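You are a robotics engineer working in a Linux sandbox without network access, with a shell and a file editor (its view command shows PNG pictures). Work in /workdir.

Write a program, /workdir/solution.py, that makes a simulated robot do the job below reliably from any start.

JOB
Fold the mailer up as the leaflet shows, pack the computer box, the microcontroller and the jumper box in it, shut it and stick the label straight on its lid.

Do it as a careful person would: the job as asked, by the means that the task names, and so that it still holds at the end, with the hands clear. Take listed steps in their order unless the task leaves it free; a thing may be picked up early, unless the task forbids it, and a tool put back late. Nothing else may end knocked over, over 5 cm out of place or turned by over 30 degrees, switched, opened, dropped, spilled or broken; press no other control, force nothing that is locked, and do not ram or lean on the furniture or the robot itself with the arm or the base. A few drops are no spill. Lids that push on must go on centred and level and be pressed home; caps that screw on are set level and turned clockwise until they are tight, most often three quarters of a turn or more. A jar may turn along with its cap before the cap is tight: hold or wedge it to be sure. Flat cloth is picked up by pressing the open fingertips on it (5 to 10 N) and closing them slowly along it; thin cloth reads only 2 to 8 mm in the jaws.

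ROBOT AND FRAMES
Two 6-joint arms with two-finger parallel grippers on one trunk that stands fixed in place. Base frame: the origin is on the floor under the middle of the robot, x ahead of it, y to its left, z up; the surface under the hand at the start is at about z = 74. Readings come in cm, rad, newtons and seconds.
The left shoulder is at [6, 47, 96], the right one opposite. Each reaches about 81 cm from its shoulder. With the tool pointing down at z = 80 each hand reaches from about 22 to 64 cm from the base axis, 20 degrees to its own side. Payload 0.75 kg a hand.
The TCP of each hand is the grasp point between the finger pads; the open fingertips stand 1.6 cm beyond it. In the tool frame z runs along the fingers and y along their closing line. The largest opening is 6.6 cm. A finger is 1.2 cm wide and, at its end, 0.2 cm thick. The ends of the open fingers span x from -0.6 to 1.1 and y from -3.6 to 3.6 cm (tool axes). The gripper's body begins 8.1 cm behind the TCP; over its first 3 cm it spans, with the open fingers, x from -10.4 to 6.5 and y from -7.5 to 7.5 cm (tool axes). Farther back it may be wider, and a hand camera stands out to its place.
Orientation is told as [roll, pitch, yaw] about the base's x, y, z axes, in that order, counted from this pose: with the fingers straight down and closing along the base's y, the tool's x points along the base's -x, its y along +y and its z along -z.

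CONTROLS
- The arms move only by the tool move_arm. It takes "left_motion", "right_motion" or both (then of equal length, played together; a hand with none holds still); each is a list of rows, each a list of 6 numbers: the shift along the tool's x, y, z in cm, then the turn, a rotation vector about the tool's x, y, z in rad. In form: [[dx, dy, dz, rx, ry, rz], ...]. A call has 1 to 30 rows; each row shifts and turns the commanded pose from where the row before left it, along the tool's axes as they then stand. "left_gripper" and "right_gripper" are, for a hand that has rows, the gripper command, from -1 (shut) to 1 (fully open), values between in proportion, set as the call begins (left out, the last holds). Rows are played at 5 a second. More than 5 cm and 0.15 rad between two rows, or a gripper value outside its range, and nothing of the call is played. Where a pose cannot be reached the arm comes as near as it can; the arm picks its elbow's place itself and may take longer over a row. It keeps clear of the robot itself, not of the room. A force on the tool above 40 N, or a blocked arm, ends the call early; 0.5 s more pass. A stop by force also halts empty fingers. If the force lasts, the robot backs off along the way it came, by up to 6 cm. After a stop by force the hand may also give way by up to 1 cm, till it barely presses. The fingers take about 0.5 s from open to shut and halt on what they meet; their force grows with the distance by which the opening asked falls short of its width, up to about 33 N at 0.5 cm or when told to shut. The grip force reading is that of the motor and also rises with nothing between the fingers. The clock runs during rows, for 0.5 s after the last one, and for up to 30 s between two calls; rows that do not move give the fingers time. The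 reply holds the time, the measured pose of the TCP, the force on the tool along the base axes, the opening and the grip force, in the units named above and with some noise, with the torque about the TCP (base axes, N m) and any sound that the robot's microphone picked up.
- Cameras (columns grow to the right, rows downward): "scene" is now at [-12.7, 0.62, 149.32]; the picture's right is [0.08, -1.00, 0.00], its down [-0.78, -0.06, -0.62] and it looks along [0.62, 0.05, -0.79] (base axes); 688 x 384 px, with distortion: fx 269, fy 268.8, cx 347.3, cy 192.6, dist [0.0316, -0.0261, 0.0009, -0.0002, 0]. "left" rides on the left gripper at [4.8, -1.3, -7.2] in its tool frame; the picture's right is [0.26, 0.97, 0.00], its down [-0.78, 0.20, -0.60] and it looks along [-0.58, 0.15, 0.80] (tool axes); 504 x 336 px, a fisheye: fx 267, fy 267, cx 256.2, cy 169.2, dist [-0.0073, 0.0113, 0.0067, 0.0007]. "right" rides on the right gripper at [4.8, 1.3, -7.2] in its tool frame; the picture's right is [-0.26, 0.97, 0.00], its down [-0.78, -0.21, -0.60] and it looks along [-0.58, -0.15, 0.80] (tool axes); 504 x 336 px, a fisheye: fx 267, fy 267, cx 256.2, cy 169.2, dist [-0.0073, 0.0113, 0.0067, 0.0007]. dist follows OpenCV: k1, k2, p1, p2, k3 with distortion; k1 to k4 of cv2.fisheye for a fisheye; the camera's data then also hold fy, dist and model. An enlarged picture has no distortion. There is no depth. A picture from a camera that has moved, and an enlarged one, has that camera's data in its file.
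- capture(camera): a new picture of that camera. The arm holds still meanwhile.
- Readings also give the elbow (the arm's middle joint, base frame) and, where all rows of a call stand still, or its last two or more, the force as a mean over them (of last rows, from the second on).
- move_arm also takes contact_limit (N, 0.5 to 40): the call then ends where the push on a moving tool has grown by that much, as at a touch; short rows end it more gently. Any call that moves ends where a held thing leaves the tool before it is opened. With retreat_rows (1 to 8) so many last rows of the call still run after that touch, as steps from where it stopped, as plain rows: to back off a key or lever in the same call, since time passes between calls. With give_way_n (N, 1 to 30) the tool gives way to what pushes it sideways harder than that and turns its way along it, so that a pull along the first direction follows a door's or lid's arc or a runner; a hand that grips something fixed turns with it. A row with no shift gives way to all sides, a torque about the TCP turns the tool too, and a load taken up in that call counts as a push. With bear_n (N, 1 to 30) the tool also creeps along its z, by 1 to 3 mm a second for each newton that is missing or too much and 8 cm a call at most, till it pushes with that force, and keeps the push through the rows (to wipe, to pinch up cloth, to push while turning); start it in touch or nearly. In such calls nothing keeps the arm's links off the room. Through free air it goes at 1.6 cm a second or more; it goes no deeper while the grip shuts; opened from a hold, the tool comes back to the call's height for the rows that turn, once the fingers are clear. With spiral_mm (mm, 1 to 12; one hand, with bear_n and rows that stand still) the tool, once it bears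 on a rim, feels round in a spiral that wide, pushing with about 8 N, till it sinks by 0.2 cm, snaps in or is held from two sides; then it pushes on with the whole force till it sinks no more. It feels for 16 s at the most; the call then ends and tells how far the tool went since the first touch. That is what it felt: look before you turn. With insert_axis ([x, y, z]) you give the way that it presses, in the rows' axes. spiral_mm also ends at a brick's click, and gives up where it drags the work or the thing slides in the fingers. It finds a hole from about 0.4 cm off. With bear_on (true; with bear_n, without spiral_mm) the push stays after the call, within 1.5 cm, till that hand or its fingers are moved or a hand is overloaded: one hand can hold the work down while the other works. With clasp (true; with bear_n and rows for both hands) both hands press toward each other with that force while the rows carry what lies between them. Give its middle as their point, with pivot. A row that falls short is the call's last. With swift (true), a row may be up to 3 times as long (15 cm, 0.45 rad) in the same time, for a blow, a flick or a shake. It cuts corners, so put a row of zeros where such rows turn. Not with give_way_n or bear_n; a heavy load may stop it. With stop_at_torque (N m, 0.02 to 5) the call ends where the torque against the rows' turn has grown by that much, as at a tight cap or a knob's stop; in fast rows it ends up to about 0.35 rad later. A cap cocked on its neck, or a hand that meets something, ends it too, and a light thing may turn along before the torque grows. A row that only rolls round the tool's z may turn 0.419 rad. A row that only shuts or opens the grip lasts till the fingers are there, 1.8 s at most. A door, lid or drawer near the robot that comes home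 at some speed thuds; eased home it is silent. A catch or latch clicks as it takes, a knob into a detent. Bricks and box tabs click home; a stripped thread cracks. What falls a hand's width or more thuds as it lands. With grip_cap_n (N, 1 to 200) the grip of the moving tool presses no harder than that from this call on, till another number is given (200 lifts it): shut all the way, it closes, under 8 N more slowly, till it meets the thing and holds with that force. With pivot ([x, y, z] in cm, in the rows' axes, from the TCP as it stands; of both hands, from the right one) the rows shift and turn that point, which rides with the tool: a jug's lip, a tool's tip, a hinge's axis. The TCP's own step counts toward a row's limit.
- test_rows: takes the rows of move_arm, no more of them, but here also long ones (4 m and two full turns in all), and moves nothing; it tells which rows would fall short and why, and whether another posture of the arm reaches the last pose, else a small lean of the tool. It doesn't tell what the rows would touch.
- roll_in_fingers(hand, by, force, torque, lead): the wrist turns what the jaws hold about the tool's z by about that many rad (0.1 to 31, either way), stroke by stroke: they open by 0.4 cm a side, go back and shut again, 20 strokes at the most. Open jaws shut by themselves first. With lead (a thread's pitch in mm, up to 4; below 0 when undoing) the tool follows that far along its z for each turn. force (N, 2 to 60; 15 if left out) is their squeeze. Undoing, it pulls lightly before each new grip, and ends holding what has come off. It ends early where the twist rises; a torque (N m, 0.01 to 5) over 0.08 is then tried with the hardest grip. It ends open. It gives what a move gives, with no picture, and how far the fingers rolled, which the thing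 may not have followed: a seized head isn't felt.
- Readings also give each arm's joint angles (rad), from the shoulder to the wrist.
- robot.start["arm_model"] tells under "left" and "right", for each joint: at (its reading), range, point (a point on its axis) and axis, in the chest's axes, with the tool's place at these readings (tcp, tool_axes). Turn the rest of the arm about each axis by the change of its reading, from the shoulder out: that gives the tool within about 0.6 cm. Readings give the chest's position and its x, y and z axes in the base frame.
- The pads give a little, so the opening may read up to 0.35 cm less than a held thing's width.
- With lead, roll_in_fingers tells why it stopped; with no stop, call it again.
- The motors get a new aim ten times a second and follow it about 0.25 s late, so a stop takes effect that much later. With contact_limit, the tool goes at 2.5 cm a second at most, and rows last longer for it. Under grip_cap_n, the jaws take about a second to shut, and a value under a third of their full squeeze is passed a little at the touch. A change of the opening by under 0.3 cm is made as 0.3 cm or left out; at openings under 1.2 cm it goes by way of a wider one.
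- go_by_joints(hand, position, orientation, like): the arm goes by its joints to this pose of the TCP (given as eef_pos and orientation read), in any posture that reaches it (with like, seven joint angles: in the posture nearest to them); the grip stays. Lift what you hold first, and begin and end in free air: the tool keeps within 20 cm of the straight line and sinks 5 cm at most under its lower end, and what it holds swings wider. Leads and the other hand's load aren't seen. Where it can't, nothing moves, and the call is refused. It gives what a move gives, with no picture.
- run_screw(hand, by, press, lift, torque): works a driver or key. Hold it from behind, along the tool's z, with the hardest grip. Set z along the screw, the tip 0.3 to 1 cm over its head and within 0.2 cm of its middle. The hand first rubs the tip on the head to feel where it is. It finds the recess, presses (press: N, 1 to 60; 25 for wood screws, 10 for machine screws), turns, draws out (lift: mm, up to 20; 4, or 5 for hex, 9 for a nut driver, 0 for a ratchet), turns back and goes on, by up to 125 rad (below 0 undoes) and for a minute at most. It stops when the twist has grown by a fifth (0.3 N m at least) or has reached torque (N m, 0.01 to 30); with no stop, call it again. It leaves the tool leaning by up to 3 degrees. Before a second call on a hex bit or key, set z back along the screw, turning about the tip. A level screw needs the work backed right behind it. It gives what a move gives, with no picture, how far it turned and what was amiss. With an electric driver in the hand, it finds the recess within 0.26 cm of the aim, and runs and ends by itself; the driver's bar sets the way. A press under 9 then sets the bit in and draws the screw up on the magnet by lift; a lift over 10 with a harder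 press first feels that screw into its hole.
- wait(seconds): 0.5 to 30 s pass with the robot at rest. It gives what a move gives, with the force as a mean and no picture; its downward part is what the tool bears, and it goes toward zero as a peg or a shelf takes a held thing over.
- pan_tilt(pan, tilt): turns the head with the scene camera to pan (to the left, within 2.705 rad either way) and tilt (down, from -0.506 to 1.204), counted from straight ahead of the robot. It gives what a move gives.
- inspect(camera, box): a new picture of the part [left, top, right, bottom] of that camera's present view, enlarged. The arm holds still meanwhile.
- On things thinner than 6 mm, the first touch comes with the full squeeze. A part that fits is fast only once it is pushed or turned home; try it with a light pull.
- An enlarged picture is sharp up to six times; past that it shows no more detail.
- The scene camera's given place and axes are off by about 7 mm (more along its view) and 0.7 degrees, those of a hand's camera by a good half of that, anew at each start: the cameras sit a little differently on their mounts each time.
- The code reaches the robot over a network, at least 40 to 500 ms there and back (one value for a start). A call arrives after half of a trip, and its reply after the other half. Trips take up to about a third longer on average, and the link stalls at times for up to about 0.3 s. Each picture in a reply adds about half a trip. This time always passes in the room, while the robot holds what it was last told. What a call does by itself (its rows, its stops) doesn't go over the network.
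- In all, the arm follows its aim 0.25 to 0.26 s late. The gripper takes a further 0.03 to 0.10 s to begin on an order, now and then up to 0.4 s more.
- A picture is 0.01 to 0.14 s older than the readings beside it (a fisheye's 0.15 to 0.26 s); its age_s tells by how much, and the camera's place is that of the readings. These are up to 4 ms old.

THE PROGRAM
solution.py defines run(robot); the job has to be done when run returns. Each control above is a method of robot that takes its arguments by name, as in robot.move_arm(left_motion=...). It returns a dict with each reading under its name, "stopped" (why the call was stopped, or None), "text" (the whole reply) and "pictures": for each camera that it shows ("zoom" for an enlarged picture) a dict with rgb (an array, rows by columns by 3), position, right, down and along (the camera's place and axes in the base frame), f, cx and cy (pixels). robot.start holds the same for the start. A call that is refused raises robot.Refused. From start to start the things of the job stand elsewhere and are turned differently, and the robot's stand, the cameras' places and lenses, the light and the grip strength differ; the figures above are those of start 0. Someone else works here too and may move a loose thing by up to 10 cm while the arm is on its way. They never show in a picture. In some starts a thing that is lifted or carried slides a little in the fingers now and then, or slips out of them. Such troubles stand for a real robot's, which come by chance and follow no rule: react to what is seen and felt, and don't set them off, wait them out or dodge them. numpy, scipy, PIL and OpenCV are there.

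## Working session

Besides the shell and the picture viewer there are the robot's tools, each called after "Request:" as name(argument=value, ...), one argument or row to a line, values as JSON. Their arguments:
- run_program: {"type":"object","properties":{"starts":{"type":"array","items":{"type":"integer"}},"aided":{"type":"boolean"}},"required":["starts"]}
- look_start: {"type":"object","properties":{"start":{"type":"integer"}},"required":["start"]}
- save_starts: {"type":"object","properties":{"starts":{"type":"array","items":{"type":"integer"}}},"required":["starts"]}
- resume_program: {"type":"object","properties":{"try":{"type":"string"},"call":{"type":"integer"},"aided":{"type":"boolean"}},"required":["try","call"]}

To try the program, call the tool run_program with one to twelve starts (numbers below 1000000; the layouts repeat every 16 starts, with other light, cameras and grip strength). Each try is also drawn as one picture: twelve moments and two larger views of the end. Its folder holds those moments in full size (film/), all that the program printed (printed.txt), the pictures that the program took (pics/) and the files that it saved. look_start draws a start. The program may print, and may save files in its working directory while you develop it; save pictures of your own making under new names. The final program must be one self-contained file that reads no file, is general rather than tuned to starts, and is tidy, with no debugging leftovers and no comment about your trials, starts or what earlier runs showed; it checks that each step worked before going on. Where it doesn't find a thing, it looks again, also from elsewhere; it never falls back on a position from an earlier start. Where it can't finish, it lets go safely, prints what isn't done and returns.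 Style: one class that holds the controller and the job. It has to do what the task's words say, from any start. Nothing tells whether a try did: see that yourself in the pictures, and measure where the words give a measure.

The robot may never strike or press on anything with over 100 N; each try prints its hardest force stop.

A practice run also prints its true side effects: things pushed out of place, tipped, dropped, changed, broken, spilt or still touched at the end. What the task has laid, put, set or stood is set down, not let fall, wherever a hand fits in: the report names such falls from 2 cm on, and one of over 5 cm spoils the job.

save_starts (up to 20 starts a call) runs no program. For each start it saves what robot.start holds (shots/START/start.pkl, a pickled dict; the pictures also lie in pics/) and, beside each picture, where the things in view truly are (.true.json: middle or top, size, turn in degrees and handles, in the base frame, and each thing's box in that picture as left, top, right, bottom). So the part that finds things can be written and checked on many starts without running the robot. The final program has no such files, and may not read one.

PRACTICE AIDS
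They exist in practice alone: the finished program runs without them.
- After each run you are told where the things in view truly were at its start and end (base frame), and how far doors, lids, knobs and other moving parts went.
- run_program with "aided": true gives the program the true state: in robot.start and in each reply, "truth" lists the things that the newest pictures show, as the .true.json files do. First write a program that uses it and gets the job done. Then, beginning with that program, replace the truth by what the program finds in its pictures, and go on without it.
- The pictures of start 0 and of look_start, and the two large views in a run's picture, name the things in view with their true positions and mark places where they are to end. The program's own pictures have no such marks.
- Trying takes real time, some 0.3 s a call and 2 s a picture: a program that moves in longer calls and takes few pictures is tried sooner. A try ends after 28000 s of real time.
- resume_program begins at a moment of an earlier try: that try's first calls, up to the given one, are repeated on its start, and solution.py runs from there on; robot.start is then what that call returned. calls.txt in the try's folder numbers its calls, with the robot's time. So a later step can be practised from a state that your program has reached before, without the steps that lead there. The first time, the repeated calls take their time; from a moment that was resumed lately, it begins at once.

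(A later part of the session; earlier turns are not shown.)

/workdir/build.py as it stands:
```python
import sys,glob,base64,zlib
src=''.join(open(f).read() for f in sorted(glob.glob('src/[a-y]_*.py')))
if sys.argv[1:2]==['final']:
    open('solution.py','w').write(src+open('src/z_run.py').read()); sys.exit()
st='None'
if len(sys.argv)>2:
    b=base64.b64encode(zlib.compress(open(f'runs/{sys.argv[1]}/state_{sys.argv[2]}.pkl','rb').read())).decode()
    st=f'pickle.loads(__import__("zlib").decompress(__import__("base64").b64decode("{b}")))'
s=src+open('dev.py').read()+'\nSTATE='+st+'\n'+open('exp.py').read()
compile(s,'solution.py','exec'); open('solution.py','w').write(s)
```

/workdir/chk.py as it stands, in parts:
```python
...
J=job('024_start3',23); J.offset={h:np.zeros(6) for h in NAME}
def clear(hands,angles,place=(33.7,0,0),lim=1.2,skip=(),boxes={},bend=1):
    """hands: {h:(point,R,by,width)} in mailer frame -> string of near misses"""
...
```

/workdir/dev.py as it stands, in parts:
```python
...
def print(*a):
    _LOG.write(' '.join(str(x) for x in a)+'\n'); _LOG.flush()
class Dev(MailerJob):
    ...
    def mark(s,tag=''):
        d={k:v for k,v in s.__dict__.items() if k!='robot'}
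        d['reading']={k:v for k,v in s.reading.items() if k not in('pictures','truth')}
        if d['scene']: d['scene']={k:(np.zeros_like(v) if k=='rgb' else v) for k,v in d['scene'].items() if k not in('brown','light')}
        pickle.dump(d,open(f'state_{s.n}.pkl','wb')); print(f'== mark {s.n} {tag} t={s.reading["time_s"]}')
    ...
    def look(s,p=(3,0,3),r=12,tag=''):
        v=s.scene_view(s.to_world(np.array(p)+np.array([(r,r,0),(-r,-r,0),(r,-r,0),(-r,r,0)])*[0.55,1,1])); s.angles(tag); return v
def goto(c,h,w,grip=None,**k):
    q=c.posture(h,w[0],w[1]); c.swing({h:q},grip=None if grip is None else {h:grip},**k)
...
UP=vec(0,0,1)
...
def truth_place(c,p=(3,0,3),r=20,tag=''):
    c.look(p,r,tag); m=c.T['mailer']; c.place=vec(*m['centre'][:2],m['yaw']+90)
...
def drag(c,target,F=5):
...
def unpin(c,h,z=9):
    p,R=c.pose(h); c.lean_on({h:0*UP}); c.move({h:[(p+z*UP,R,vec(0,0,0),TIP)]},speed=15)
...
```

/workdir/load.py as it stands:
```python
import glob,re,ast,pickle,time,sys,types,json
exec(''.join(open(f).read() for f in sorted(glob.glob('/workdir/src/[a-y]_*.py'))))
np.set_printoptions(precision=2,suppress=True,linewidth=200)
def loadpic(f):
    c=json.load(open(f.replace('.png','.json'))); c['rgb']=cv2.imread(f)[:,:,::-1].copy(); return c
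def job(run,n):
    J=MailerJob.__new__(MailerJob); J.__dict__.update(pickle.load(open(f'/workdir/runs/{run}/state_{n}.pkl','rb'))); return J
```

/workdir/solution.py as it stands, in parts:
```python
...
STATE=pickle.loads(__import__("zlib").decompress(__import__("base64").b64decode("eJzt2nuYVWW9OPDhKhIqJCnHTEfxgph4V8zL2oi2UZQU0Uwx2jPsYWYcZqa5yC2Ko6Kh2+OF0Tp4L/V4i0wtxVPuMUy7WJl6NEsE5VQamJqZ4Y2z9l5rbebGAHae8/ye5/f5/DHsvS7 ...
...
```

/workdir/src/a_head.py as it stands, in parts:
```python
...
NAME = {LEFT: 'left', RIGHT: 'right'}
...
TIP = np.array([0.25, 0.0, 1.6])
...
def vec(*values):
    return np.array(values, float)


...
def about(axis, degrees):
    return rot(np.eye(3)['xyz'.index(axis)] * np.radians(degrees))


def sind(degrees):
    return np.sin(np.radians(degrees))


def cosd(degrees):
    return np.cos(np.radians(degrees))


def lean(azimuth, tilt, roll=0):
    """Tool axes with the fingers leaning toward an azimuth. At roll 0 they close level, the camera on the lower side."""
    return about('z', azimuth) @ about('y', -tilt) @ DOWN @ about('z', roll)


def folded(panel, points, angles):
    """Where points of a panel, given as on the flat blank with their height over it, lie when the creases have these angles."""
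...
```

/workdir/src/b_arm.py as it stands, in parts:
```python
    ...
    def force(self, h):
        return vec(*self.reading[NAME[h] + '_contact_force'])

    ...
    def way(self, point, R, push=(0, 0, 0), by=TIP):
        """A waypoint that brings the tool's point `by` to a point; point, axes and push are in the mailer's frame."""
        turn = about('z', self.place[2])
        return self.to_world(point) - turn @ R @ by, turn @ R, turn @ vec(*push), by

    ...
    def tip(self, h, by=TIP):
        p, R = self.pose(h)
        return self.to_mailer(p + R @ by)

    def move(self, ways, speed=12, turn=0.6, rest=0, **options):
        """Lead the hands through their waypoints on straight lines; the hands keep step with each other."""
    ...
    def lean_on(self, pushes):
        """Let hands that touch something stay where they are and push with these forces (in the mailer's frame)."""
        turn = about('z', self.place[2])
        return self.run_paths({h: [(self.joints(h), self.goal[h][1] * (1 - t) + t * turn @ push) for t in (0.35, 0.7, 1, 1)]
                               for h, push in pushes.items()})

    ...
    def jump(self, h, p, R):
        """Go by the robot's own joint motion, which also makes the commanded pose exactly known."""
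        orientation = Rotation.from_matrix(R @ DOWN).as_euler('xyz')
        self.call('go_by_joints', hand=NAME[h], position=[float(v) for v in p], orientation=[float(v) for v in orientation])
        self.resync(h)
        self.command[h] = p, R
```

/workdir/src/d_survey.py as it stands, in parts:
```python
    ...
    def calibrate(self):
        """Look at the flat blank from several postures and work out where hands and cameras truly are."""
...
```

```bash
cd /workdir && cat > t4.py <<'EOF'
from chk import *
def Rw(f,h,psi,e,a): return about('y',-f*psi)@about('x',h*e)@about('z',-f*h*a)@lean(-90*h,90,-90*h)
h=1
for f,place in ((1,(32.3,0,0)),(-1,(33.7,0,0))):
  pinp={1:((-2.5,-5*h,0.7),lean(77*h,41,180),TIP,4.5),-1:((2.6,-4.5*h,0.4),lean(0,12,180),TIP,5)}[f]
  for w,e in ((88,-5),(100,-15),(112,-25),(124,-28),(140,-28)) if f>0 else ((88,-4),(100,-8),(112,-16),(124,-24),(140,-28)):
    for a in ((25,35,45,55) if f>0 else (35,45,55)):
      A={('wall',f):w,('ear',f,h):e,('wall',-f):0 if f>0 else 80}
      pt=folded(('ear',f,h),(f*10.1,9.9*h,0.15),A)
      print(f,w,e,a,clear({h:(pt,Rw(f,h,w,e,a),vec(0.35,0,1.5),0)},A,place,lim=1.5,skip=('base',('ear',f,h),('wall',f))))
EOF
python3 t4.py
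```

```text
1 88 -5 25 l[1.7 1.0 -2.6] f-1/(wing,1):1.2 f+1/(wing,1):1.3
1 88 -5 35 l[1.5 0.9 -2.4] f-1/(wing,1):0.4 f+1/(wing,1):0.6
1 88 -5 45 l[1.3 0.7 -2.1] f-1/(wing,1):-0.1 f+1/(wing,1):0.3 rail/(wing,1):0.8
1 88 -5 55 l[0.9 0.7 -1.7] rail/(wing,1):-0.7 f-1/(wing,1):-0.1 f+1/(wing,1):0.2 d405/tuck:0.3 body/(wing,1):1.3 d405/(wing,1):1.5
1 100 -15 25 l[1.6 1.0 -2.7] f-1/(wing,1):1.3 f+1/(wing,1):1.4
1 100 -15 35 l[1.5 0.8 -2.6] f-1/(wing,1):0.5 f+1/(wing,1):1.0
1 100 -15 45 l[1.3 0.7 -2.3] f-1/(wing,1):-0.5 f+1/(wing,1):0.6 rail/(wing,1):0.9
1 100 -15 55 l[1.0 0.6 -2.0] f-1/(wing,1):-0.8 rail/(wing,1):-0.6 d405/tuck:0.3 f+1/(wing,1):0.4 body/(wing,1):1.4
1 112 -25 25 l[1.5 1.0 -2.9] f-1/(wing,1):1.4
1 112 -25 35 l[1.4 0.8 -2.7] f-1/(wing,1):0.6 f+1/(wing,1):1.2
1 112 -25 45 l[1.2 0.6 -2.6] f-1/(wing,1):-0.3 f+1/(wing,1):0.9 rail/(wing,1):1.2
1 112 -25 55 l[0.9 0.4 -2.2] f-1/(wing,1):-1.2 rail/(wing,1):-0.3 d405/tuck:0.2 f+1/(wing,1):0.6
1 124 -28 25 l UNREACHABLE:-9.0 f-1/(wing,1):1.4
1 124 -28 35 l UNREACHABLE:-9.0 f-1/(wing,1):0.7 f+1/(wing,1):1.3
1 124 -28 45 l[1.5 0.4 -2.9] f-1/(wing,1):-0.2 f+1/(wing,1):0.9 rail/(wing,1):1.3
1 124 -28 55 l[1.2 0.2 -2.6] f-1/(wing,1):-1.0 rail/(wing,1):-0.2 SINGULAR:0.0 d405/tuck:0.2 f+1/(wing,1):0.7
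1 140 -28 25 l[1.9 0.7 2.7] f-1/(wing,1):1.4
1 140 -28 35 l[2.2 0.5 2.5] f-1/(wing,1):0.7 f+1/(wing,1):1.3
1 140 -28 45 l[2.6 0.4 2.2] f-1/(wing,1):-0.2 f+1/(wing,1):0.9 rail/(wing,1):1.3
1 140 -28 55 l[-2.9 0.3 1.5] f-1/(wing,1):-1.0 rail/(wing,1):-0.2 d405/tuck:0.2 f+1/(wing,1):0.7
-1 88 -4 35 l[2.3 0.8 0.2] rail/DECK:1.5 d405/table:2.2
-1 88 -4 45 l[2.1 0.5 0.5] rail/DECK:1.5
-1 88 -4 55 l[1.6 0.3 1.0] rail/DECK:1.7
-1 100 -8 35 l[2.1 0.8 0.6] d405/table:2.3
-1 100 -8 45 l[1.8 0.6 0.9] 
-1 100 -8 55 l[1.2 0.5 1.5] 
-1 112 -16 35 l[2.0 0.7 0.9] 
-1 112 -16 45 l[1.5 0.6 1.3] 
-1 112 -16 55 l[1.1 0.6 1.8] 
-1 124 -24 35 l[1.8 0.7 1.3] 
-1 124 -24 45 l[1.3 0.7 1.8] 
-1 124 -24 55 l[1.0 0.8 2.1] 
-1 140 -28 35 l[1.5 0.8 1.8] 
-1 140 -28 45 l[1.1 0.9 2.1] cam/(wing,1):1.1
-1 140 -28 55 l[0.9 1.0 2.3] cam/(wing,1):-0.3
```

```bash
cd /workdir && cat >> dev.py <<'EOF'
def prise3(c,h,x,edge,L,top=55,F=10,tilt=14,n_=17,sp=5):
    n=vec(0,h,0); E=vec(x,edge*h,0); by=vec(0.35,3.45*h,1.5); R=lean(-90*h,tilt,-90*h)
    goto(c,h,c.way(E+1.2*n+3*UP,R,by=by),grip=6.6)
    c.move({h:[c.way(E+0.8*n+0.5*UP,R,by=by),c.way(E+0.8*n,R,(0,0,-3),by)]},speed=5,rest=1)
    z=c.tip(h,by)[2]
    W=lambda d,a,F=0,Fz=0: c.way(E-L*n+(L+d)*(cosd(a)*n+sind(a)*UP)+z*UP,R,-F*(cosd(a)*n+sind(a)*UP)-Fz*UP,by)
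    c.move({h:[W(0,0,g,f) for g,f in zip((4,6,8,F,F,F),(3,2.5,2,2,2,2))]},speed=4); a=c.tip(h,by),c.force(h)
    c.move({h:[W(0,t,F*np.interp(t,[30,top],[1,0.6])) for t in np.linspace(0,top,n_)]},speed=sp); print('   edge',*a,'top',c.tip(h,by),c.force(h))
    c.move({h:[W(0,top),W(2,top)]},speed=10)
    return z
EOF
cat > exp.py <<'EOF'
def run(robot):
    c=Dev(robot,STATE); c.calibrate()
    k=int(c.place[0]*1000)
    for _ in range(2): drag(c,(33.4,np.clip(c.place[1],-3,3),0)); 
    c.mark('dragged')
    c.move({k:c.way((0,16*k,10),lean(-90*k,30,0)) for k in NAME})
    for i,(f,h) in enumerate(((1,1),(-1,1),(-1,-1),(1,-1))):
        F,tilt=((9,14),(13,14),(9,4),(13,4))[(k+i)%4]
        R=lean(90*h,25,90*h)
        goto(c,-h,c.way((8*f,-3*h,4),R),grip=0.5)
        c.move({-h:[c.way((8*f,-3*h,1.2),R),c.way((8*f,-3*h,0.4),R,-3*UP)]},speed=5,rest=1)
        c.lean_on({-h:vec(0,3*h,-17)})
        prise3(c,h,8.3*f,13.65,5.15,F=F,tilt=tilt)
        c.look((0,0,2),20); m=c.T['mailer']
        print('RES',f,h,F,tilt,c.T['mailer %s %s ear'%(NAME[h],'back' if f>0 else 'front')]['now'],m['centre'],m['yaw']+90,c.place)
        unpin(c,-h,6); c.move({h:c.way((0,17*h,8),lean(-90*h,20,-90*h))}); truth_place(c)
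EOF
python3 build.py
```

```text
(no output)
```

Request:
run_program(
  starts=[3,5,9,10,14],
  aided=true,
)

```text
start 3: the program ran to its end; ended at 117 s after 86 calls; force stops 0; side effects: none; picture: runs/039_start3/film.png
truly, at the start (base frame, cm): mailer middle [34.5, -0.3, 74.1], turned -94.0 degrees; computer box middle [49.2, 21.6, 74.8], turned -86.0 degrees; mailer inside top [34.9, -0.3, 74.3], turned -94.0 degrees; microcontroller middle [29.3, -25.9, 74.8], turned 1.0 degrees; jumper box middle [62.8, 24.2, 74.8], turned -38.0 degrees; label middle [47.9, -23.3, 81.6], turned -80.0 degrees; mailer left wall top middle [35.7, 15.2, 74.1], turned to 0.0 degrees (shut 90.0, open 0.0); mailer left outer wall middle [35.4, 11.7, 74.1], turned to -0.0 degrees (shut 90.0, open 0.0); mailer left inner wall middle [35.9, 18.6, 74.1], turned to 0.0 degrees (shut 90.0, open 0.0); mailer left back ear middle [44.0, 10.0, 74.1], turned to 0.0 degrees (shut 90.0, open 0.0); mailer left front ear middle [26.7, 11.4, 74.1], turned to -0.0 degrees (shut 90.0, open 0.0); mailer right inner wall middle [33.1, -19.1, 74.1], turned to 0.0 degrees (shut 90.0, open 0.0); mailer right wall top middle [33.4, -15.7, 74.1], turned to 0.0 degrees (shut 90.0, open 0.0); mailer right outer wall middle [33.6, -12.2, 74.1], turned to -0.0 degrees (shut 90.0, open 0.0); mailer left lid wing middle [52.7, 8.4, 74.1], turned to 0.0 degrees (shut 90.0, open 0.0); mailer back wall middle [43.3, -0.9, 74.1], turned to -0.0 degrees (shut 90.0, open 0.0)
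truly, at the end (base frame, cm): mailer middle [34.2, -0.9, 74.1], turned -91.0 degrees; computer box middle [49.2, 21.6, 74.8], turned -86.0 degrees; mailer inside top [34.6, -0.9, 74.3], turned -91.0 degrees; microcontroller middle [29.3, -25.9, 74.8], turned 1.0 degrees; jumper box middle [62.8, 24.2, 74.8], turned -38.0 degrees; label middle [47.9, -23.3, 81.6], turned -80.0 degrees; mailer back wall middle [43.1, -1.0, 74.1], turned to 0.0 degrees (shut 90.0, open 0.0); mailer right wall top middle [33.9, -16.4, 74.2], turned to 0.0 degrees (shut 90.0, open 0.0); mailer right inner wall middle [33.9, -19.8, 74.2], turned to 0.0 degrees (shut 90.0, open 0.0); mailer left back ear middle [43.1, 9.9, 74.8], turned to 14.8 degrees (shut 90.0, open 0.0); mailer right outer wall middle [34.0, -12.9, 74.2], turned to 0.1 degrees (shut 90.0, open 0.0); mailer lid middle [51.7, -1.2, 74.2], turned to 0.0 degrees (shut 90.0, open 0.0); mailer left lid wing middle [51.9, 8.8, 74.2], turned to 0.1 degrees (shut 90.0, open 0.0); mailer left outer wall middle [34.5, 11.1, 74.2], turned to 0.0 degrees (shut 90.0, open 0.0); mailer right front ear middle [25.4, -11.6, 75.0], turned to 20.0 degrees (shut 90.0, open 0.0); mailer right back ear middle [42.7, -11.9, 75.0], turned to 19.7 degrees (shut 90.0, open 0.0)
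truly, parts that move: mailer left wall top turns from 90 (shut) to 0 (open) degrees: 0 at the start, 0 to 0 on the way, -0 at the end; mailer left outer wall turns from 90 (shut) to 0 (open) degrees: -0 at the start, -0 to -0 on the way, 0 at the end; mailer left inner wall turns from 90 (shut) to 0 (open) degrees: 0 at the start, 0 to 0 on the way, -0 at the end; mailer left back ear turns from 90 (shut) to 0 (open) degrees: 0 at the start, 0 to 37.6 on the way, 14.8 at the end; mailer left front ear turns from 90 (shut) to 0 (open) degrees: -0 at the start, -0 to 49.1 on the way, 21.3 at the end; mailer right inner wall turns from 90 (shut) to 0 (open) degrees: 0 at the start, 0 to 0 on the way, 0 at the end; mailer right wall top turns from 90 (shut) to 0 (open) degrees: 0 at the start, 0 to 0 on the way, 0 at the end; mailer right outer wall turns from 90 (shut) to 0 (open) degrees: -0 at the start, -0 to 0.2 on the way, 0.1 at the end

start 5: the program ran to its end; ended at 124 s after 86 calls; force stops 0; side effects: none; picture: runs/039_start5/film.png
truly, at the start (base frame, cm): mailer middle [27.0, 8.5, 74.1], turned -99.0 degrees; computer box middle [45.9, 25.5, 74.8], turned -110.0 degrees; mailer inside top [27.4, 8.5, 74.3], turned -99.0 degrees; microcontroller middle [31.9, -17.9, 74.8], turned 122.0 degrees; jumper box middle [56.3, 22.4, 74.8], turned 139.0 degrees; label middle [41.7, -18.4, 81.6], turned -89.0 degrees; mailer right back ear middle [33.9, -3.7, 74.1], turned to 0.0 degrees (shut 90.0, open 0.0); mailer right lid wing middle [42.8, -4.0, 74.1], turned to 0.0 degrees (shut 90.0, open 0.0); mailer right wall top middle [24.7, -6.8, 74.1], turned to 0.0 degrees (shut 90.0, open 0.0); mailer right outer wall middle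 [25.2, -3.3, 74.1], turned to -0.0 degrees (shut 90.0, open 0.0); mailer right inner wall middle [24.2, -10.2, 74.1], turned to 0.0 degrees (shut 90.0, open 0.0); label feeder middle [47.8, -18.3, 77.7], turned -89.0 degrees; mailer back wall middle [35.8, 7.2, 74.1], turned to -0.0 degrees (shut 90.0, open 0.0); mailer left outer wall middle [28.9, 20.4, 74.1], turned to -0.0 degrees (shut 90.0, open 0.0); mailer left back ear middle [37.3, 18.1, 74.1], turned to 0.0 degrees (shut 90.0, open 0.0); mailer lid middle [44.3, 5.9, 74.1], turned to -0.0 degrees (shut 90.0, open 0.0)
truly, at the end (base frame, cm): mailer middle [32.5, 4.7, 74.1], turned -95.0 degrees; computer box middle [45.9, 25.5, 74.8], turned -110.0 degrees; mailer inside top [32.9, 4.7, 74.3], turned -95.0 degrees; microcontroller middle [34.6, -22.2, 74.8], turned 101.0 degrees; jumper box middle [56.3, 22.4, 74.8], turned 139.0 degrees; label middle [41.7, -18.4, 81.5], turned -89.0 degrees; mailer right inner wall middle [30.8, -14.1, 74.2], turned to 0.0 degrees (shut 90.0, open 0.0); mailer right wall top middle [31.1, -10.7, 74.2], turned to 0.1 degrees (shut 90.0, open 0.0); mailer right outer wall middle [31.4, -7.2, 74.2], turned to 0.0 degrees (shut 90.0, open 0.0); mailer back wall middle [41.3, 3.9, 74.2], turned to 0.0 degrees (shut 90.0, open 0.0); mailer left back ear middle [42.1, 14.9, 74.2], turned to 0.2 degrees (shut 90.0, open 0.0); mailer lid middle [49.9, 3.2, 74.2], turned to -0.0 degrees (shut 90.0, open 0.0); mailer right back ear middle [40.1, -7.0, 74.2], turned to 0.1 degrees (shut 90.0, open 0.0); mailer right front ear middle [22.9, -5.4, 74.2], turned to 0.0 degrees (shut 90.0, open 0.0); mailer left lid wing middle [50.8, 13.1, 74.2], turned to 0.0 degrees (shut 90.0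, open 0.0); mailer left outer wall middle [33.6, 16.7, 74.2], turned to 0.0 degrees (shut 90.0, open 0.0)
truly, parts that move: mailer right back ear turns from 90 (shut) to 0 (open) degrees: 0 at the start, 0 to 0.3 on the way, 0.1 at the end; mailer right lid wing turns from 90 (shut) to 0 (open) degrees: 0 at the start, 0 to 0.2 on the way, 0.2 at the end; mailer right wall top turns from 90 (shut) to 0 (open) degrees: 0 at the start, 0 to 0.1 on the way, 0.1 at the end; mailer right outer wall turns from 90 (shut) to 0 (open) degrees: -0 at the start, -0 to 0.1 on the way, 0 at the end; mailer right inner wall turns from 90 (shut) to 0 (open) degrees: 0 at the start, 0 to 0 on the way, 0 at the end; mailer back wall turns from 90 (shut) to 0 (open) degrees: -0 at the start, -0 to 0.1 on the way, 0 at the end; mailer left outer wall turns from 90 (shut) to 0 (open) degrees: -0 at the start, -0 to -0 on the way, 0 at the end; mailer left back ear turns from 90 (shut) to 0 (open) degrees: 0 at the start, 0 to 0.2 on the way, 0.2 at the end

start 9: the program ran to its end; ended at 127 s after 86 calls; force stops 0; side effects: none; picture: runs/039_start9/film.png
truly, at the start (base frame, cm): mailer middle [32.7, 7.8, 74.1], turned -99.0 degrees; computer box middle [52.4, 25.5, 74.8], turned -31.0 degrees; mailer inside top [33.1, 7.7, 74.3], turned -99.0 degrees; microcontroller middle [42.0, -11.7, 74.8], turned -8.0 degrees; jumper box middle [65.5, 31.0, 74.8], turned -8.0 degrees; label middle [47.4, -18.1, 81.6], turned -85.0 degrees; mailer right inner wall middle [29.9, -10.9, 74.1], turned to 0.0 degrees (shut 90.0, open 0.0); mailer right wall top middle [30.4, -7.5, 74.1], turned to 0.0 degrees (shut 90.0, open 0.0); mailer right outer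 wall middle [30.9, -4.1, 74.1], turned to -0.0 degrees (shut 90.0, open 0.0); mailer right back ear middle [39.6, -4.4, 74.1], turned to 0.0 degrees (shut 90.0, open 0.0); mailer right front ear middle [22.5, -1.8, 74.1], turned to -0.0 degrees (shut 90.0, open 0.0); mailer right lid wing middle [48.5, -4.7, 74.1], turned to 0.0 degrees (shut 90.0, open 0.0); label feeder middle [53.5, -17.5, 77.7], turned -85.0 degrees; mailer back wall middle [41.4, 6.5, 74.1], turned to -0.0 degrees (shut 90.0, open 0.0); mailer front wall middle [24.0, 9.1, 74.1], turned to 0.0 degrees (shut 90.0, open 0.0); mailer lid middle [49.9, 5.2, 74.1], turned to -0.0 degrees (shut 90.0, open 0.0)
truly, at the end (base frame, cm): mailer middle [33.4, 8.9, 74.2], turned -97.0 degrees; computer box middle [52.4, 25.5, 74.8], turned -31.0 degrees; mailer inside top [33.8, 8.8, 74.3], turned -97.0 degrees; microcontroller middle [42.0, -12.0, 74.8], turned -3.0 degrees; jumper box middle [65.5, 31.0, 74.8], turned -8.0 degrees; label middle [47.4, -18.1, 81.6], turned -85.0 degrees; mailer right inner wall middle [31.0, -9.9, 74.2], turned to 0.0 degrees (shut 90.0, open 0.0); mailer back wall middle [42.2, 7.8, 74.2], turned to -0.0 degrees (shut 90.0, open 0.0); mailer right wall top middle [31.5, -6.5, 74.2], turned to 0.0 degrees (shut 90.0, open 0.0); mailer right outer wall middle [31.9, -3.0, 74.2], turned to 0.0 degrees (shut 90.0, open 0.0); mailer left back ear middle [43.4, 18.5, 75.2], turned to 23.7 degrees (shut 90.0, open 0.0); mailer lid middle [50.7, 6.7, 74.1], turned to 0.0 degrees (shut 90.0, open 0.0); mailer right back ear middle [40.6, -3.1, 74.2], turned to 0.0 degrees (shut 90.0, open 0.0); mailer left lid wing middle [52.0, 16.6, 74.2], turned to 0.3 degrees (shut 90.0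, open 0.0); mailer right front ear middle [23.4, -0.9, 74.2], turned to 0.2 degrees (shut 90.0, open 0.0); mailer left outer wall middle [35.0, 20.8, 74.2], turned to 0.0 degrees (shut 90.0, open 0.0)
truly, parts that move: mailer right inner wall turns from 90 (shut) to 0 (open) degrees: 0 at the start, 0 to 0 on the way, 0 at the end; mailer right wall top turns from 90 (shut) to 0 (open) degrees: 0 at the start, 0 to 0 on the way, 0 at the end; mailer right outer wall turns from 90 (shut) to 0 (open) degrees: -0 at the start, -0 to -0 on the way, 0 at the end; mailer right back ear turns from 90 (shut) to 0 (open) degrees: 0 at the start, 0 to 0.1 on the way, 0 at the end; mailer right front ear turns from 90 (shut) to 0 (open) degrees: -0 at the start, -0 to 0.2 on the way, 0.2 at the end; mailer right lid wing turns from 90 (shut) to 0 (open) degrees: 0 at the start, 0 to 0.1 on the way, 0.1 at the end; mailer back wall turns from 90 (shut) to 0 (open) degrees: -0 at the start, -0 to 0.1 on the way, -0 at the end; mailer front wall turns from 90 (shut) to 0 (open) degrees: 0 at the start, 0 to 0.1 on the way, 0 at the end

start 10: the program crashed; ended at 102 s after 69 calls; force stops 0; side effects: none; picture: runs/039_start10/film.png
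truly, at the start (base frame, cm): mailer middle [27.0, 6.2, 74.1], turned -110.0 degrees; computer box middle [59.7, 32.0, 74.8], turned -79.0 degrees; mailer inside top [27.4, 6.1, 74.3], turned -110.0 degrees; microcontroller middle [28.3, -19.5, 74.8], turned -22.0 degrees; jumper box middle [58.5, 8.5, 74.8], turned 130.0 degrees; label middle [43.7, -17.4, 81.6], turned -85.0 degrees; mailer right back ear middle [31.3, -7.1, 74.1], turned to 0.0 degrees (shut 90.0, open 0.0); mailer left inner wall middle [33.5, 24.0, 74.1], turned to 0.0 degrees (shut 90.0, open 0.0); mailer left wall top middle [32.3, 20.8, 74.1], turned to 0.0 degrees (shut 90.0, open 0.0); mailer right lid wing middle [39.9, -9.2, 74.1], turned to 0.0 degrees (shut 90.0, open 0.0); mailer left outer wall middle [31.1, 17.5, 74.1], turned to -0.0 degrees (shut 90.0, open 0.0); mailer left back ear middle [38.9, 13.6, 74.1], turned to 0.0 degrees (shut 90.0, open 0.0); label feeder middle [49.8, -16.9, 77.7], turned -85.0 degrees; mailer right outer wall middle [22.8, -5.0, 74.1], turned to -0.0 degrees (shut 90.0, open 0.0); mailer right wall top middle [21.6, -8.3, 74.1], turned to 0.0 degrees (shut 90.0, open 0.0); mailer back wall middle [35.3, 3.2, 74.1], turned to -0.0 degrees (shut 90.0, open 0.0)
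truly, at the end (base frame, cm): mailer middle [27.8, 7.0, 74.2], turned -110.0 degrees; computer box middle [59.7, 32.0, 74.8], turned -79.0 degrees; mailer inside top [28.1, 6.9, 74.3], turned -110.0 degrees; microcontroller middle [28.3, -19.5, 74.8], turned -22.0 degrees; jumper box middle [58.5, 8.5, 74.8], turned 130.0 degrees; label middle [43.7, -17.4, 81.6], turned -85.0 degrees; mailer front wall middle [19.5, 10.1, 74.2], turned to -0.0 degrees (shut 90.0, open 0.0); mailer left front ear middle [23.4, 20.4, 74.2], turned to -0.0 degrees (shut 90.0, open 0.0); mailer left outer wall middle [31.9, 18.3, 74.2], turned to 0.0 degrees (shut 90.0, open 0.0); mailer left wall top middle [33.1, 21.6, 74.2], turned to 0.0 degrees (shut 90.0, open 0.0); mailer back wall middle [36.1, 4.0, 74.1], turned to 0.0 degrees (shut 90.0, open 0.0); mailer left inner wall middle [34.3, 24.8, 74.2], turned to 0.0 degrees (shut 90.0, open 0.0); mailer right outer wall middle [23.6, -4.2, 74.2], turned to 0.1 degrees (shut 90.0, open 0.0); mailer left back ear middle [39.7, 14.4, 74.2], turned to 0.2 degrees (shut 90.0, open 0.0); mailer right wall top middle [22.4, -7.5, 74.2], turned to -0.0 degrees (shut 90.0, open 0.0); mailer right inner wall middle [21.3, -10.7, 74.2], turned to -0.0 degrees (shut 90.0, open 0.0)
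truly, parts that move: mailer right back ear turns from 90 (shut) to 0 (open) degrees: 0 at the start, 0 to 0.1 on the way, 0.1 at the end; mailer left inner wall turns from 90 (shut) to 0 (open) degrees: 0 at the start, 0 to 0 on the way, 0 at the end; mailer left wall top turns from 90 (shut) to 0 (open) degrees: 0 at the start, 0 to 0 on the way, 0 at the end; mailer right lid wing turns from 90 (shut) to 0 (open) degrees: 0 at the start, 0 to 0.2 on the way, 0.2 at the end; mailer left outer wall turns from 90 (shut) to 0 (open) degrees: -0 at the start, -0 to -0 on the way, 0 at the end; mailer left back ear turns from 90 (shut) to 0 (open) degrees: 0 at the start, 0 to 0.2 on the way, 0.2 at the end; mailer right outer wall turns from 90 (shut) to 0 (open) degrees: -0 at the start, -0 to 0.1 on the way, 0.1 at the end; mailer right wall top turns from 90 (shut) to 0 (open) degrees: 0 at the start, 0 to 0 on the way, -0 at the end
Traceback (most recent call last):
  File "solution.py", line 715, in run
    print('RES',f,h,F,tilt,c.T['mailer %s %s ear'%(NAME[h],'back' if f>0 else 'front')]['now'],m['centre'],m['yaw']+90,c.place)
                           ~~~^^^^^^^^^^^^^^^^^^^^^^^^^^^^^^^^^^^^^^^^^^^^^^^^^^^^^^^^^
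KeyError: 'mailer right front ear'

start 14: the program ran to its end; ended at 148 s after 86 calls; force stops 0; side effects: none; picture: runs/039_start14/film.png
truly, at the start (base frame, cm): mailer middle [29.9, 13.1, 74.1], turned -86.0 degrees; computer box middle [43.2, 32.3, 74.8], turned -84.0 degrees; mailer inside top [30.3, 13.1, 74.3], turned -86.0 degrees; microcontroller middle [25.3, -14.7, 74.8], turned 156.0 degrees; jumper box middle [59.2, 36.2, 74.8], turned 134.0 degrees; label middle [41.2, -11.2, 81.6], turned -90.0 degrees; mailer right inner wall middle [31.1, -5.8, 74.1], turned to 0.0 degrees (shut 90.0, open 0.0); mailer right wall top middle [30.9, -2.4, 74.1], turned to 0.0 degrees (shut 90.0, open 0.0); mailer right outer wall middle [30.7, 1.1, 74.1], turned to -0.0 degrees (shut 90.0, open 0.0); mailer right front ear middle [22.0, 1.5, 74.1], turned to -0.0 degrees (shut 90.0, open 0.0); mailer right back ear middle [39.3, 2.7, 74.1], turned to 0.0 degrees (shut 90.0, open 0.0); label feeder middle [47.3, -11.2, 77.7], turned -90.0 degrees; brown spacer sheet middle [44.5, 47.0, 75.4], turned -91.0 degrees; mailer left lid wing middle [46.6, 24.3, 74.1], turned to 0.0 degrees (shut 90.0, open 0.0); sheet rest middle [39.0, 47.0, 74.6], turned -90.0 degrees; mailer left back ear middle [37.7, 24.6, 74.1], turned to 0.0 degrees (shut 90.0, open 0.0)
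truly, at the end (base frame, cm): mailer middle [31.9, 8.3, 74.1], turned -86.0 degrees; computer box middle [43.2, 32.3, 74.8], turned -84.0 degrees; mailer inside top [32.3, 8.3, 74.3], turned -86.0 degrees; microcontroller middle [25.3, -14.7, 74.8], turned 156.0 degrees; jumper box middle [59.2, 36.2, 74.8], turned 134.0 degrees; label middle [43.3, -9.0, 81.5], turned -102.0 degrees; mailer back wall middle [40.7, 8.9, 74.1], turned to -0.0 degrees (shut 90.0, open 0.0); mailer right inner wall middle [33.2, -10.6, 74.2], turned to 0.1 degrees (shut 90.0, open 0.0); mailer right wall top middle [32.9, -7.2, 74.2], turned to 0.2 degrees (shut 90.0, open 0.0); mailer right outer wall middle [32.7, -3.7, 74.2], turned to 0.0 degrees (shut 90.0, open 0.0); mailer left back ear middle [39.8, 19.7, 75.0], turned to 20.2 degrees (shut 90.0, open 0.0); mailer lid middle [49.3, 9.4, 74.2], turned to 0.0 degrees (shut 90.0, open 0.0); mailer right back ear middle [41.3, -2.1, 74.2], turned to 0.3 degrees (shut 90.0, open 0.0); mailer left lid wing middle [48.7, 19.4, 74.2], turned to 0.0 degrees (shut 90.0, open 0.0); mailer right front ear middle [24.0, -3.3, 74.2], turned to 0.2 degrees (shut 90.0, open 0.0); mailer left outer wall middle [31.1, 20.2, 74.2], turned to 0.0 degrees (shut 90.0, open 0.0)
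truly, parts that move: mailer right inner wall turns from 90 (shut) to 0 (open) degrees: 0 at the start, 0 to 0.1 on the way, 0.1 at the end; mailer right wall top turns from 90 (shut) to 0 (open) degrees: 0 at the start, 0 to 0.2 on the way, 0.2 at the end; mailer right outer wall turns from 90 (shut) to 0 (open) degrees: -0 at the start, -0 to 0.2 on the way, 0 at the end; mailer right front ear turns from 90 (shut) to 0 (open) degrees: -0 at the start, -0 to 0.3 on the way, 0.2 at the end; mailer right back ear turns from 90 (shut) to 0 (open) degrees: 0 at the start, 0 to 0.5 on the way, 0.3 at the end; mailer left lid wing turns from 90 (shut) to 0 (open) degrees: 0 at the start, 0 to 0 on the way, 0 at the end; mailer left back ear turns from 90 (shut) to 0 (open) degrees: 0 at the start, 0 to 47 on the way, 20.2 at the end; mailer left wall top turns from 90 (shut) to 0 (open) degrees: 0 at the start, 0 to 0 on the way, -0 at the end
```

```bash
cd /workdir && for d in runs/039_*; do echo $d; grep -E "RES|edge|mark|NOTE" $d/log.txt | cut -c1-200; tail -2 $d/printed.txt | cut -c1-200; done
```

```text
runs/039_start10
   NOTE 24 ["right hand out of reach, approached as far as the arm can: row 13 (row 13: the arm would meet the robot's body; short by 0.5 cm and 0.035 rad)"]
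   NOTE 25 ["right hand out of reach, approached as far as the arm can: row 4 (row 4: the arm would meet the robot's body; short by 0.8 cm and 0.017 rad)"]
   NOTE 26 ["right hand out of reach, approached as far as the arm can: row 1 (row 1: the arm would meet the robot's body; short by 0.7 cm and 0.017 rad)"]
   NOTE 30 ["right hand out of reach, approached as far as the arm can: row 3 (row 3: the arm would meet the robot's body; short by 0.7 cm and 0.0 rad)"]
   NOTE 31 ["right hand out of reach, approached as far as the arm can: row 2 (row 2: the arm would meet the robot's body; short by 0.7 cm and 0.017 rad)"]
== mark 33 dragged t=42.1
   edge [ 7.89 10.57  0.67] [-0.6  3.1 -0.2] top [ 8.18 10.34  4.49] [ 0.7  0.3 -2.3]
RES 1 1 13 4 0.0 [27.3, 6.6, 74.2] -20.0 [ 27.    6.2 -20. ]
   NOTE 48 ["right hand out of reach, approached as far as the arm can: row 5 (row 5: the arm would meet the robot's body; short by 1.7 cm and 0.0 rad)"]
   NOTE 49 ["right hand out of reach, approached as far as the arm can: row 1 (row 1: the arm would meet the robot's body; short by 0.8 cm and 0.017 rad)"]
   NOTE 50 ["right hand out of reach, approached as far as the arm can: row 1 (row 1: the arm would meet the robot's body; short by 0.5 cm and 0.0 rad)"]
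   edge [-7.95 12.63  1.48] [ 0.3  0.7 -3.1] top [-8.05 11.13  5.29] [-0.5 -0.1 -3.9]
RES -1 1 9 14 -0.0 [27.8, 7.0, 74.2] -20.0 [ 27.8   7.  -20. ]
   NOTE 62 ["left hand out of reach, approached as far as the arm can: row 4 (row 4: the arm would meet the robot's body; short by 0.6 cm and 0.0 rad)"]
   NOTE 63 ["left hand out of reach, approached as far as the arm can: row 2 (row 2: the arm would meet the robot's body; short by 0.7 cm and 0.017 rad)"]
   NOTE 64 ["right hand out of reach, approached as far as the arm can: row 2 (row 2: the arm would meet the robot's body; short by 0.4 cm and 0.0 rad)", "stopped in row 3 (right hand): the arm was bl
   NOTE 65 ["right hand out of reach, approached as far as the arm can: row 4 (row 4: the arm would meet the robot's body; short by 0.7 cm and 0.017 rad)"]
   edge [ -8.3  -12.62   9.5 ] [ 0.5  2.9 -2.7] top [ -8.27 -11.5   12.44] [-2.8 -5.6  0. ]
                           ~~~^^^^^^^^^^^^^^^^^^^^^^^^^^^^^^^^^^^^^^^^^^^^^^^^^^^^^^^^^
KeyError: 'mailer right front ear'
runs/039_start14
== mark 33 dragged t=53.3
   edge [ 8.13 13.99 -0.02] [-7.8 14.3 12.7] top [ 8.26 12.35  3.92] [-4.1  9.3  3.6]
RES 1 1 9 4 20.2 [31.8, 7.9, 74.2] 3.0 [31.8  7.9  3. ]
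   NOTE 49 ["right hand out of reach, approached as far as the arm can: row 4 (row 4: the arm would meet the robot's body; short by 0.9 cm and 0.0 rad)"]
   NOTE 50 ["right hand out of reach, approached as far as the arm can: row 1 (row 1: the arm would meet the robot's body; short by 0.7 cm and 0.0 rad)"]
   edge [-7.95 11.84  1.04] [-1.7  1.7  0.5] top [-8.03 10.84  5.01] [-0.8  1.8 -1.6]
RES -1 1 13 4 -0.0 [31.8, 7.9, 74.1] 3.0 [31.8  7.9  3. ]
   edge [ -8.85 -12.22   0.69] [-1.5 -3.3 -0.3] top [ -8.61 -11.17   4.31] [-1.4 -5.4  2.1]
RES -1 -1 9 14 0.2 [31.8, 8.1, 74.2] 3.0 [31.8  7.9  3. ]
   edge [  6.37 -10.32   2.95] [ 0.4  0.1 -2.7] top [  6.83 -10.08   5.47] [-5.8 -6.4  0.3]
RES 1 -1 13 14 0.3 [31.9, 8.3, 74.2] 4.0 [31.8  8.1  3. ]
runs/039_start3
== mark 33 dragged t=38.3
   edge [ 8.26 13.73  0.05] [-5.7 19.   5.9] top [ 8.27 12.64  3.3 ] [-6.8 14.   6.9]
RES 1 1 13 4 14.8 [33.9, -0.2, 74.2] -1.0 [33.8 -0.3 -1. ]
   edge [-8.41 14.13  0.07] [-4.  16.7 10. ] top [-8.49 12.31  4.04] [-4.5 12.8  8.8]
RES -1 1 9 14 21.4 [33.9, -0.2, 74.2] -1.0 [33.9 -0.2 -1. ]
   edge [ -8.28 -13.81   0.13] [ -0.9 -16.5   4.8] top [ -8.32 -12.22   3.87] [ -3.  -12.1   7.2]
RES -1 -1 13 14 20.0 [33.9, -0.4, 74.2] -1.0 [33.9 -0.3 -1. ]
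   edge [  8.39 -14.22   0.13] [ -4.6 -16.5   6.7] top [  8.5  -12.61   4.  ] [ -9.9 -14.9   9.6]
RES 1 -1 9 4 19.7 [34.2, -0.8, 74.2] -1.0 [33.9 -0.4 -1. ]
runs/039_start5
   NOTE 25 ["right hand out of reach, approached as far as the arm can: row 3 (row 3: the arm would meet the robot's body; short by 0.6 cm and 0.0 rad)"]
== mark 33 dragged t=43.9
   edge [ 7.42 10.71  1.32] [-3.7  2.9  0.3] top [ 7.76 10.41  4.72] [-1.4  1.3 -2.1]
RES 1 1 13 14 0.0 [32.3, 3.7, 74.2] -3.0 [32.2  3.4 -3. ]
   NOTE 50 ["right hand out of reach, approached as far as the arm can: row 1 (row 1: the arm would meet the robot's body; short by 0.8 cm and 0.017 rad)"]
   edge [-7.95 12.3   1.99] [ 0.2 -0.1 -2.9] top [-7.96 11.23  5.66] [ 0.8  1.6 -2.5]
RES -1 1 9 4 0.0 [32.4, 4.2, 74.1] -4.0 [32.3  4.1 -3. ]
   edge [ -9.07 -11.85   0.48] [-1.4 -3.2 -1.4] top [ -8.66 -11.16   4.03] [-2.  -5.4  1.7]
RES -1 -1 13 4 0.0 [32.5, 4.7, 74.2] -5.0 [32.4  4.2 -4. ]
   edge [  7.18 -11.77   0.8 ] [-3.2 -3.4  0.1] top [  7.7  -10.73   4.56] [-3.9 -5.6  1.7]
RES 1 -1 9 14 0.1 [32.5, 4.7, 74.1] -5.0 [32.5  4.7 -5. ]
runs/039_start9
== mark 33 dragged t=43.7
   edge [ 8.27 14.14  0.1 ] [-7.1 16.3  7. ] top [ 8.3  12.09  4.38] [-6.4 10.1  6.2]
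RES 1 1 9 4 23.7 [33.7, 4.3, 74.2] -3.0 [33.4  3.7 -3. ]
   NOTE 50 ["right hand out of reach, approached as far as the arm can: row 2 (row 2: the arm would meet the robot's body; short by 0.8 cm and 0.017 rad)"]
   edge [-8.08 11.79  1.96] [-0.1  0.7 -3.5] top [-8.33 11.17  5.42] [-1.3  2.4 -2.6]
RES -1 1 13 4 0.0 [34.0, 4.8, 74.2] -3.0 [33.8  4.5 -3. ]
   edge [ -8.56 -14.27   0.03] [ -3.3 -19.6  22.4] top [ -9.02 -11.56   3.34] [-1.8 -3.9  1.5]
RES -1 -1 9 14 0.2 [34.1, 5.9, 74.1] -6.0 [33.9  4.8 -3. ]
   edge [  6.66 -11.71   0.17] [-1.8 -4.6  4.7] top [  6.44 -10.96   2.46] [-4.7 -5.5  1.9]
RES 1 -1 13 14 0.0 [33.4, 8.9, 74.2] -7.0 [34.1  5.9 -6. ]
```

```bash
cd /workdir && cat > t4.py <<'EOF'
from chk import *
def Rw(f,h,psi,e,a): return about('y',-f*psi)@about('x',h*e)@about('z',-f*h*a)@lean(-90*h,90,-90*h)
f=1
for h,place in ((1,(32.3,0,0)),(1,(32.3,8,4)),(1,(32.3,-8,-4))):
  print(place, clear({h:((8.3,14.4,0),lean(-90,14,-90),vec(0.35,3.45,1.5),6.6)},{},place,lim=0,bend=-1))
  for w,e,a in ((0,48,0),(30,42,10),(55,30,20),(75,10,28),(88,-8,30),(112,-25,30),(124,-28,30),(140,-28,30)):
      A={('wall',f):w,('ear',f,h):e,('wall',-f):0 if f>0 else 80}
      pt=folded(('ear',f,h),(f*10.1,9.9*h,0.15),A)
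      print(f,w,e,a,clear({h:(pt,Rw(f,h,w,e,a),vec(0.35,0,1.5),0)},A,place,lim=1.5,skip=('base',('ear',f,h),('wall',f)),bend=-1))
print(J.chain[1]['range'])
EOF
python3 t4.py
cat > exp.py <<'EOF'
def run(robot):
    c=Dev(robot,STATE); h=1
    out=[]
    for name,R in (('down0',lean(0,0,0)),('down180',lean(0,0,180)),('rail30',lean(-90,30,0)),('rail50',lean(-90,50,0)),('cam14',lean(-90,14,-90)),('cam42',lean(-90,42,-90)),('d405_20',lean(-90,20,90)),('toward25',lean(180,25,180)),('roll88',Rw(-1,1,88,-4,47))):
        c.jump(h,vec(38,12,92),R)
        for z in (0,3,6):
            p0,R0=c.command[h]; a=vec(40,12,74+z)-R@TIP; 
            rows=[[*map(float,R0.T@(a-p0)),0,0,0]]+[[*map(float,R0.T@vec(-0.8,0,0)),0,0,0]]*29
            t=robot.test_rows(left_motion=rows)['text']
            print(name,z,t[:260].replace('\n',' | '))
EOF
python3 build.py
```

```text
(32.3, 0, 0) l[-2.9 -0.7 -2.6] 
1 0 48 0 l[-1.9 -0.6 2.7] 
1 30 42 10 l[-1.3 -0.5 1.8] 
1 55 30 20 l[-1.1 -0.7 1.2] 
1 75 10 28 l[-1.3 -0.9 0.9] f+1/(wing,1):1.0 f-1/(wing,1):1.2
1 88 -8 30 l[-1.6 -1.0 0.7] f-1/(wing,1):0.8 f+1/(wing,1):1.0
1 112 -25 30 l[-1.7 -0.9 0.3] f-1/(wing,1):1.0 f+1/(wing,1):1.4
1 124 -28 30 l[-1.6 -0.7 0.1] f-1/(wing,1):1.1 f+1/(wing,1):1.4
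1 140 -28 30 l[-1.1 -0.6 -0.6] f-1/(wing,1):1.1 f+1/(wing,1):1.4
(32.3, 8, 4) l[-2.8 -0.6 -2.8] 
1 0 48 0 l[-1.8 -0.7 2.4] 
1 30 42 10 l[-1.3 -0.6 1.6] 
1 55 30 20 l[-1.1 -0.8 1.0] 
1 75 10 28 l[-1.4 -0.9 0.7] f+1/(wing,1):1.0 f-1/(wing,1):1.2
1 88 -8 30 l[-1.6 -1.0 0.5] f-1/(wing,1):0.8 f+1/(wing,1):1.0
1 112 -25 30 l[-1.7 -0.9 0.2] f-1/(wing,1):1.0 f+1/(wing,1):1.4
1 124 -28 30 l[-1.6 -0.8 -0.1] f-1/(wing,1):1.1 f+1/(wing,1):1.4
1 140 -28 30 l[-1.1 -0.7 -0.7] f-1/(wing,1):1.1 f+1/(wing,1):1.4
(32.3, -8, -4) l[-2.9 -0.9 -2.5] 
1 0 48 0 l[-2.1 -0.7 3.0] 
1 30 42 10 l[-1.6 -0.5 2.1] 
1 55 30 20 l[-1.2 -0.6 1.4] 
1 75 10 28 l[-1.4 -0.8 1.1] f+1/(wing,1):1.0 f-1/(wing,1):1.2
1 88 -8 30 l[-1.7 -0.9 0.9] f-1/(wing,1):0.8 f+1/(wing,1):1.0
1 112 -25 30 l[-1.8 -0.8 0.6] f-1/(wing,1):1.0 f+1/(wing,1):1.4
1 124 -28 30 l[-1.7 -0.7 0.3] f-1/(wing,1):1.1 f+1/(wing,1):1.4
1 140 -28 30 l[-1.3 -0.5 -0.3] f-1/(wing,1):1.1 f+1/(wing,1):1.4
[[-3.05  3.05]
 [-1.82  1.22]
 [ 0.03  3.11]
 [-3.05  3.05]
 [-1.83  2.2 ]
 [-3.05  3.05]]
```

Request:
run_program(
  starts=[3],
  aided=true,
)

```text
start 3: the program ran to its end; ended at 20 s after 36 calls; force stops 0; side effects: none; picture: runs/040_start3/film.png
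truly, at the start (base frame, cm): mailer middle [34.5, -0.3, 74.1], turned -94.0 degrees; computer box middle [49.2, 21.6, 74.8], turned -86.0 degrees; mailer inside top [34.9, -0.3, 74.3], turned -94.0 degrees; microcontroller middle [29.3, -25.9, 74.8], turned 1.0 degrees; jumper box middle [62.8, 24.2, 74.8], turned -38.0 degrees; label middle [47.9, -23.3, 81.6], turned -80.0 degrees; mailer left wall top middle [35.7, 15.2, 74.1], turned to 0.0 degrees (shut 90.0, open 0.0); mailer left outer wall middle [35.4, 11.7, 74.1], turned to -0.0 degrees (shut 90.0, open 0.0); mailer left inner wall middle [35.9, 18.6, 74.1], turned to 0.0 degrees (shut 90.0, open 0.0); mailer left back ear middle [44.0, 10.0, 74.1], turned to 0.0 degrees (shut 90.0, open 0.0); mailer left front ear middle [26.7, 11.4, 74.1], turned to -0.0 degrees (shut 90.0, open 0.0); mailer right inner wall middle [33.1, -19.1, 74.1], turned to 0.0 degrees (shut 90.0, open 0.0); mailer right wall top middle [33.4, -15.7, 74.1], turned to 0.0 degrees (shut 90.0, open 0.0); mailer right outer wall middle [33.6, -12.2, 74.1], turned to -0.0 degrees (shut 90.0, open 0.0); mailer left lid wing middle [52.7, 8.4, 74.1], turned to 0.0 degrees (shut 90.0, open 0.0); mailer back wall middle [43.3, -0.9, 74.1], turned to -0.0 degrees (shut 90.0, open 0.0)
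truly, at the end (base frame, cm): mailer middle [34.5, -0.3, 74.1], turned -94.0 degrees; computer box middle [49.2, 21.6, 74.8], turned -86.0 degrees; mailer inside top [34.9, -0.3, 74.3], turned -94.0 degrees; microcontroller middle [29.3, -25.9, 74.8], turned 1.0 degrees; jumper box middle [62.8, 24.2, 74.8], turned -38.0 degrees; label middle [47.9, -23.3, 81.6], turned -80.0 degrees; mailer left outer wall middle [35.4, 11.7, 74.1], turned to -0.0 degrees (shut 90.0, open 0.0); mailer left wall top middle [35.7, 15.2, 74.1], turned to 0.0 degrees (shut 90.0, open 0.0); mailer left inner wall middle [35.9, 18.6, 74.1], turned to 0.0 degrees (shut 90.0, open 0.0); mailer left back ear middle [44.0, 10.0, 74.1], turned to 0.0 degrees (shut 90.0, open 0.0); mailer left front ear middle [26.7, 11.4, 74.1], turned to -0.0 degrees (shut 90.0, open 0.0); mailer back wall middle [43.3, -0.9, 74.1], turned to -0.0 degrees (shut 90.0, open 0.0); mailer front wall middle [25.8, 0.4, 74.1], turned to 0.0 degrees (shut 90.0, open 0.0); mailer left lid wing middle [52.7, 8.4, 74.1], turned to 0.0 degrees (shut 90.0, open 0.0); mailer right inner wall middle [33.1, -19.1, 74.1], turned to 0.0 degrees (shut 90.0, open 0.0); mailer right wall top middle [33.4, -15.7, 74.1], turned to 0.0 degrees (shut 90.0, open 0.0)
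truly, parts that move: mailer left wall top turns from 90 (shut) to 0 (open) degrees: 0 at the start, 0 to 0 on the way, 0 at the end; mailer left outer wall turns from 90 (shut) to 0 (open) degrees: -0 at the start, -0 to -0 on the way, -0 at the end; mailer left inner wall turns from 90 (shut) to 0 (open) degrees: 0 at the start, 0 to 0 on the way, 0 at the end; mailer left back ear turns from 90 (shut) to 0 (open) degrees: 0 at the start, 0 to 0 on the way, 0 at the end; mailer left front ear turns from 90 (shut) to 0 (open) degrees: -0 at the start, -0 to -0 on the way, -0 at the end; mailer right inner wall turns from 90 (shut) to 0 (open) degrees: 0 at the start, 0 to 0 on the way, 0 at the end; mailer right wall top turns from 90 (shut) to 0 (open) degrees: 0 at the start, 0 to 0 on the way, 0 at the end; mailer right outer wall turns from 90 (shut) to 0 (open) degrees: -0 at the start, -0 to -0 on the way, -0 at the end
```

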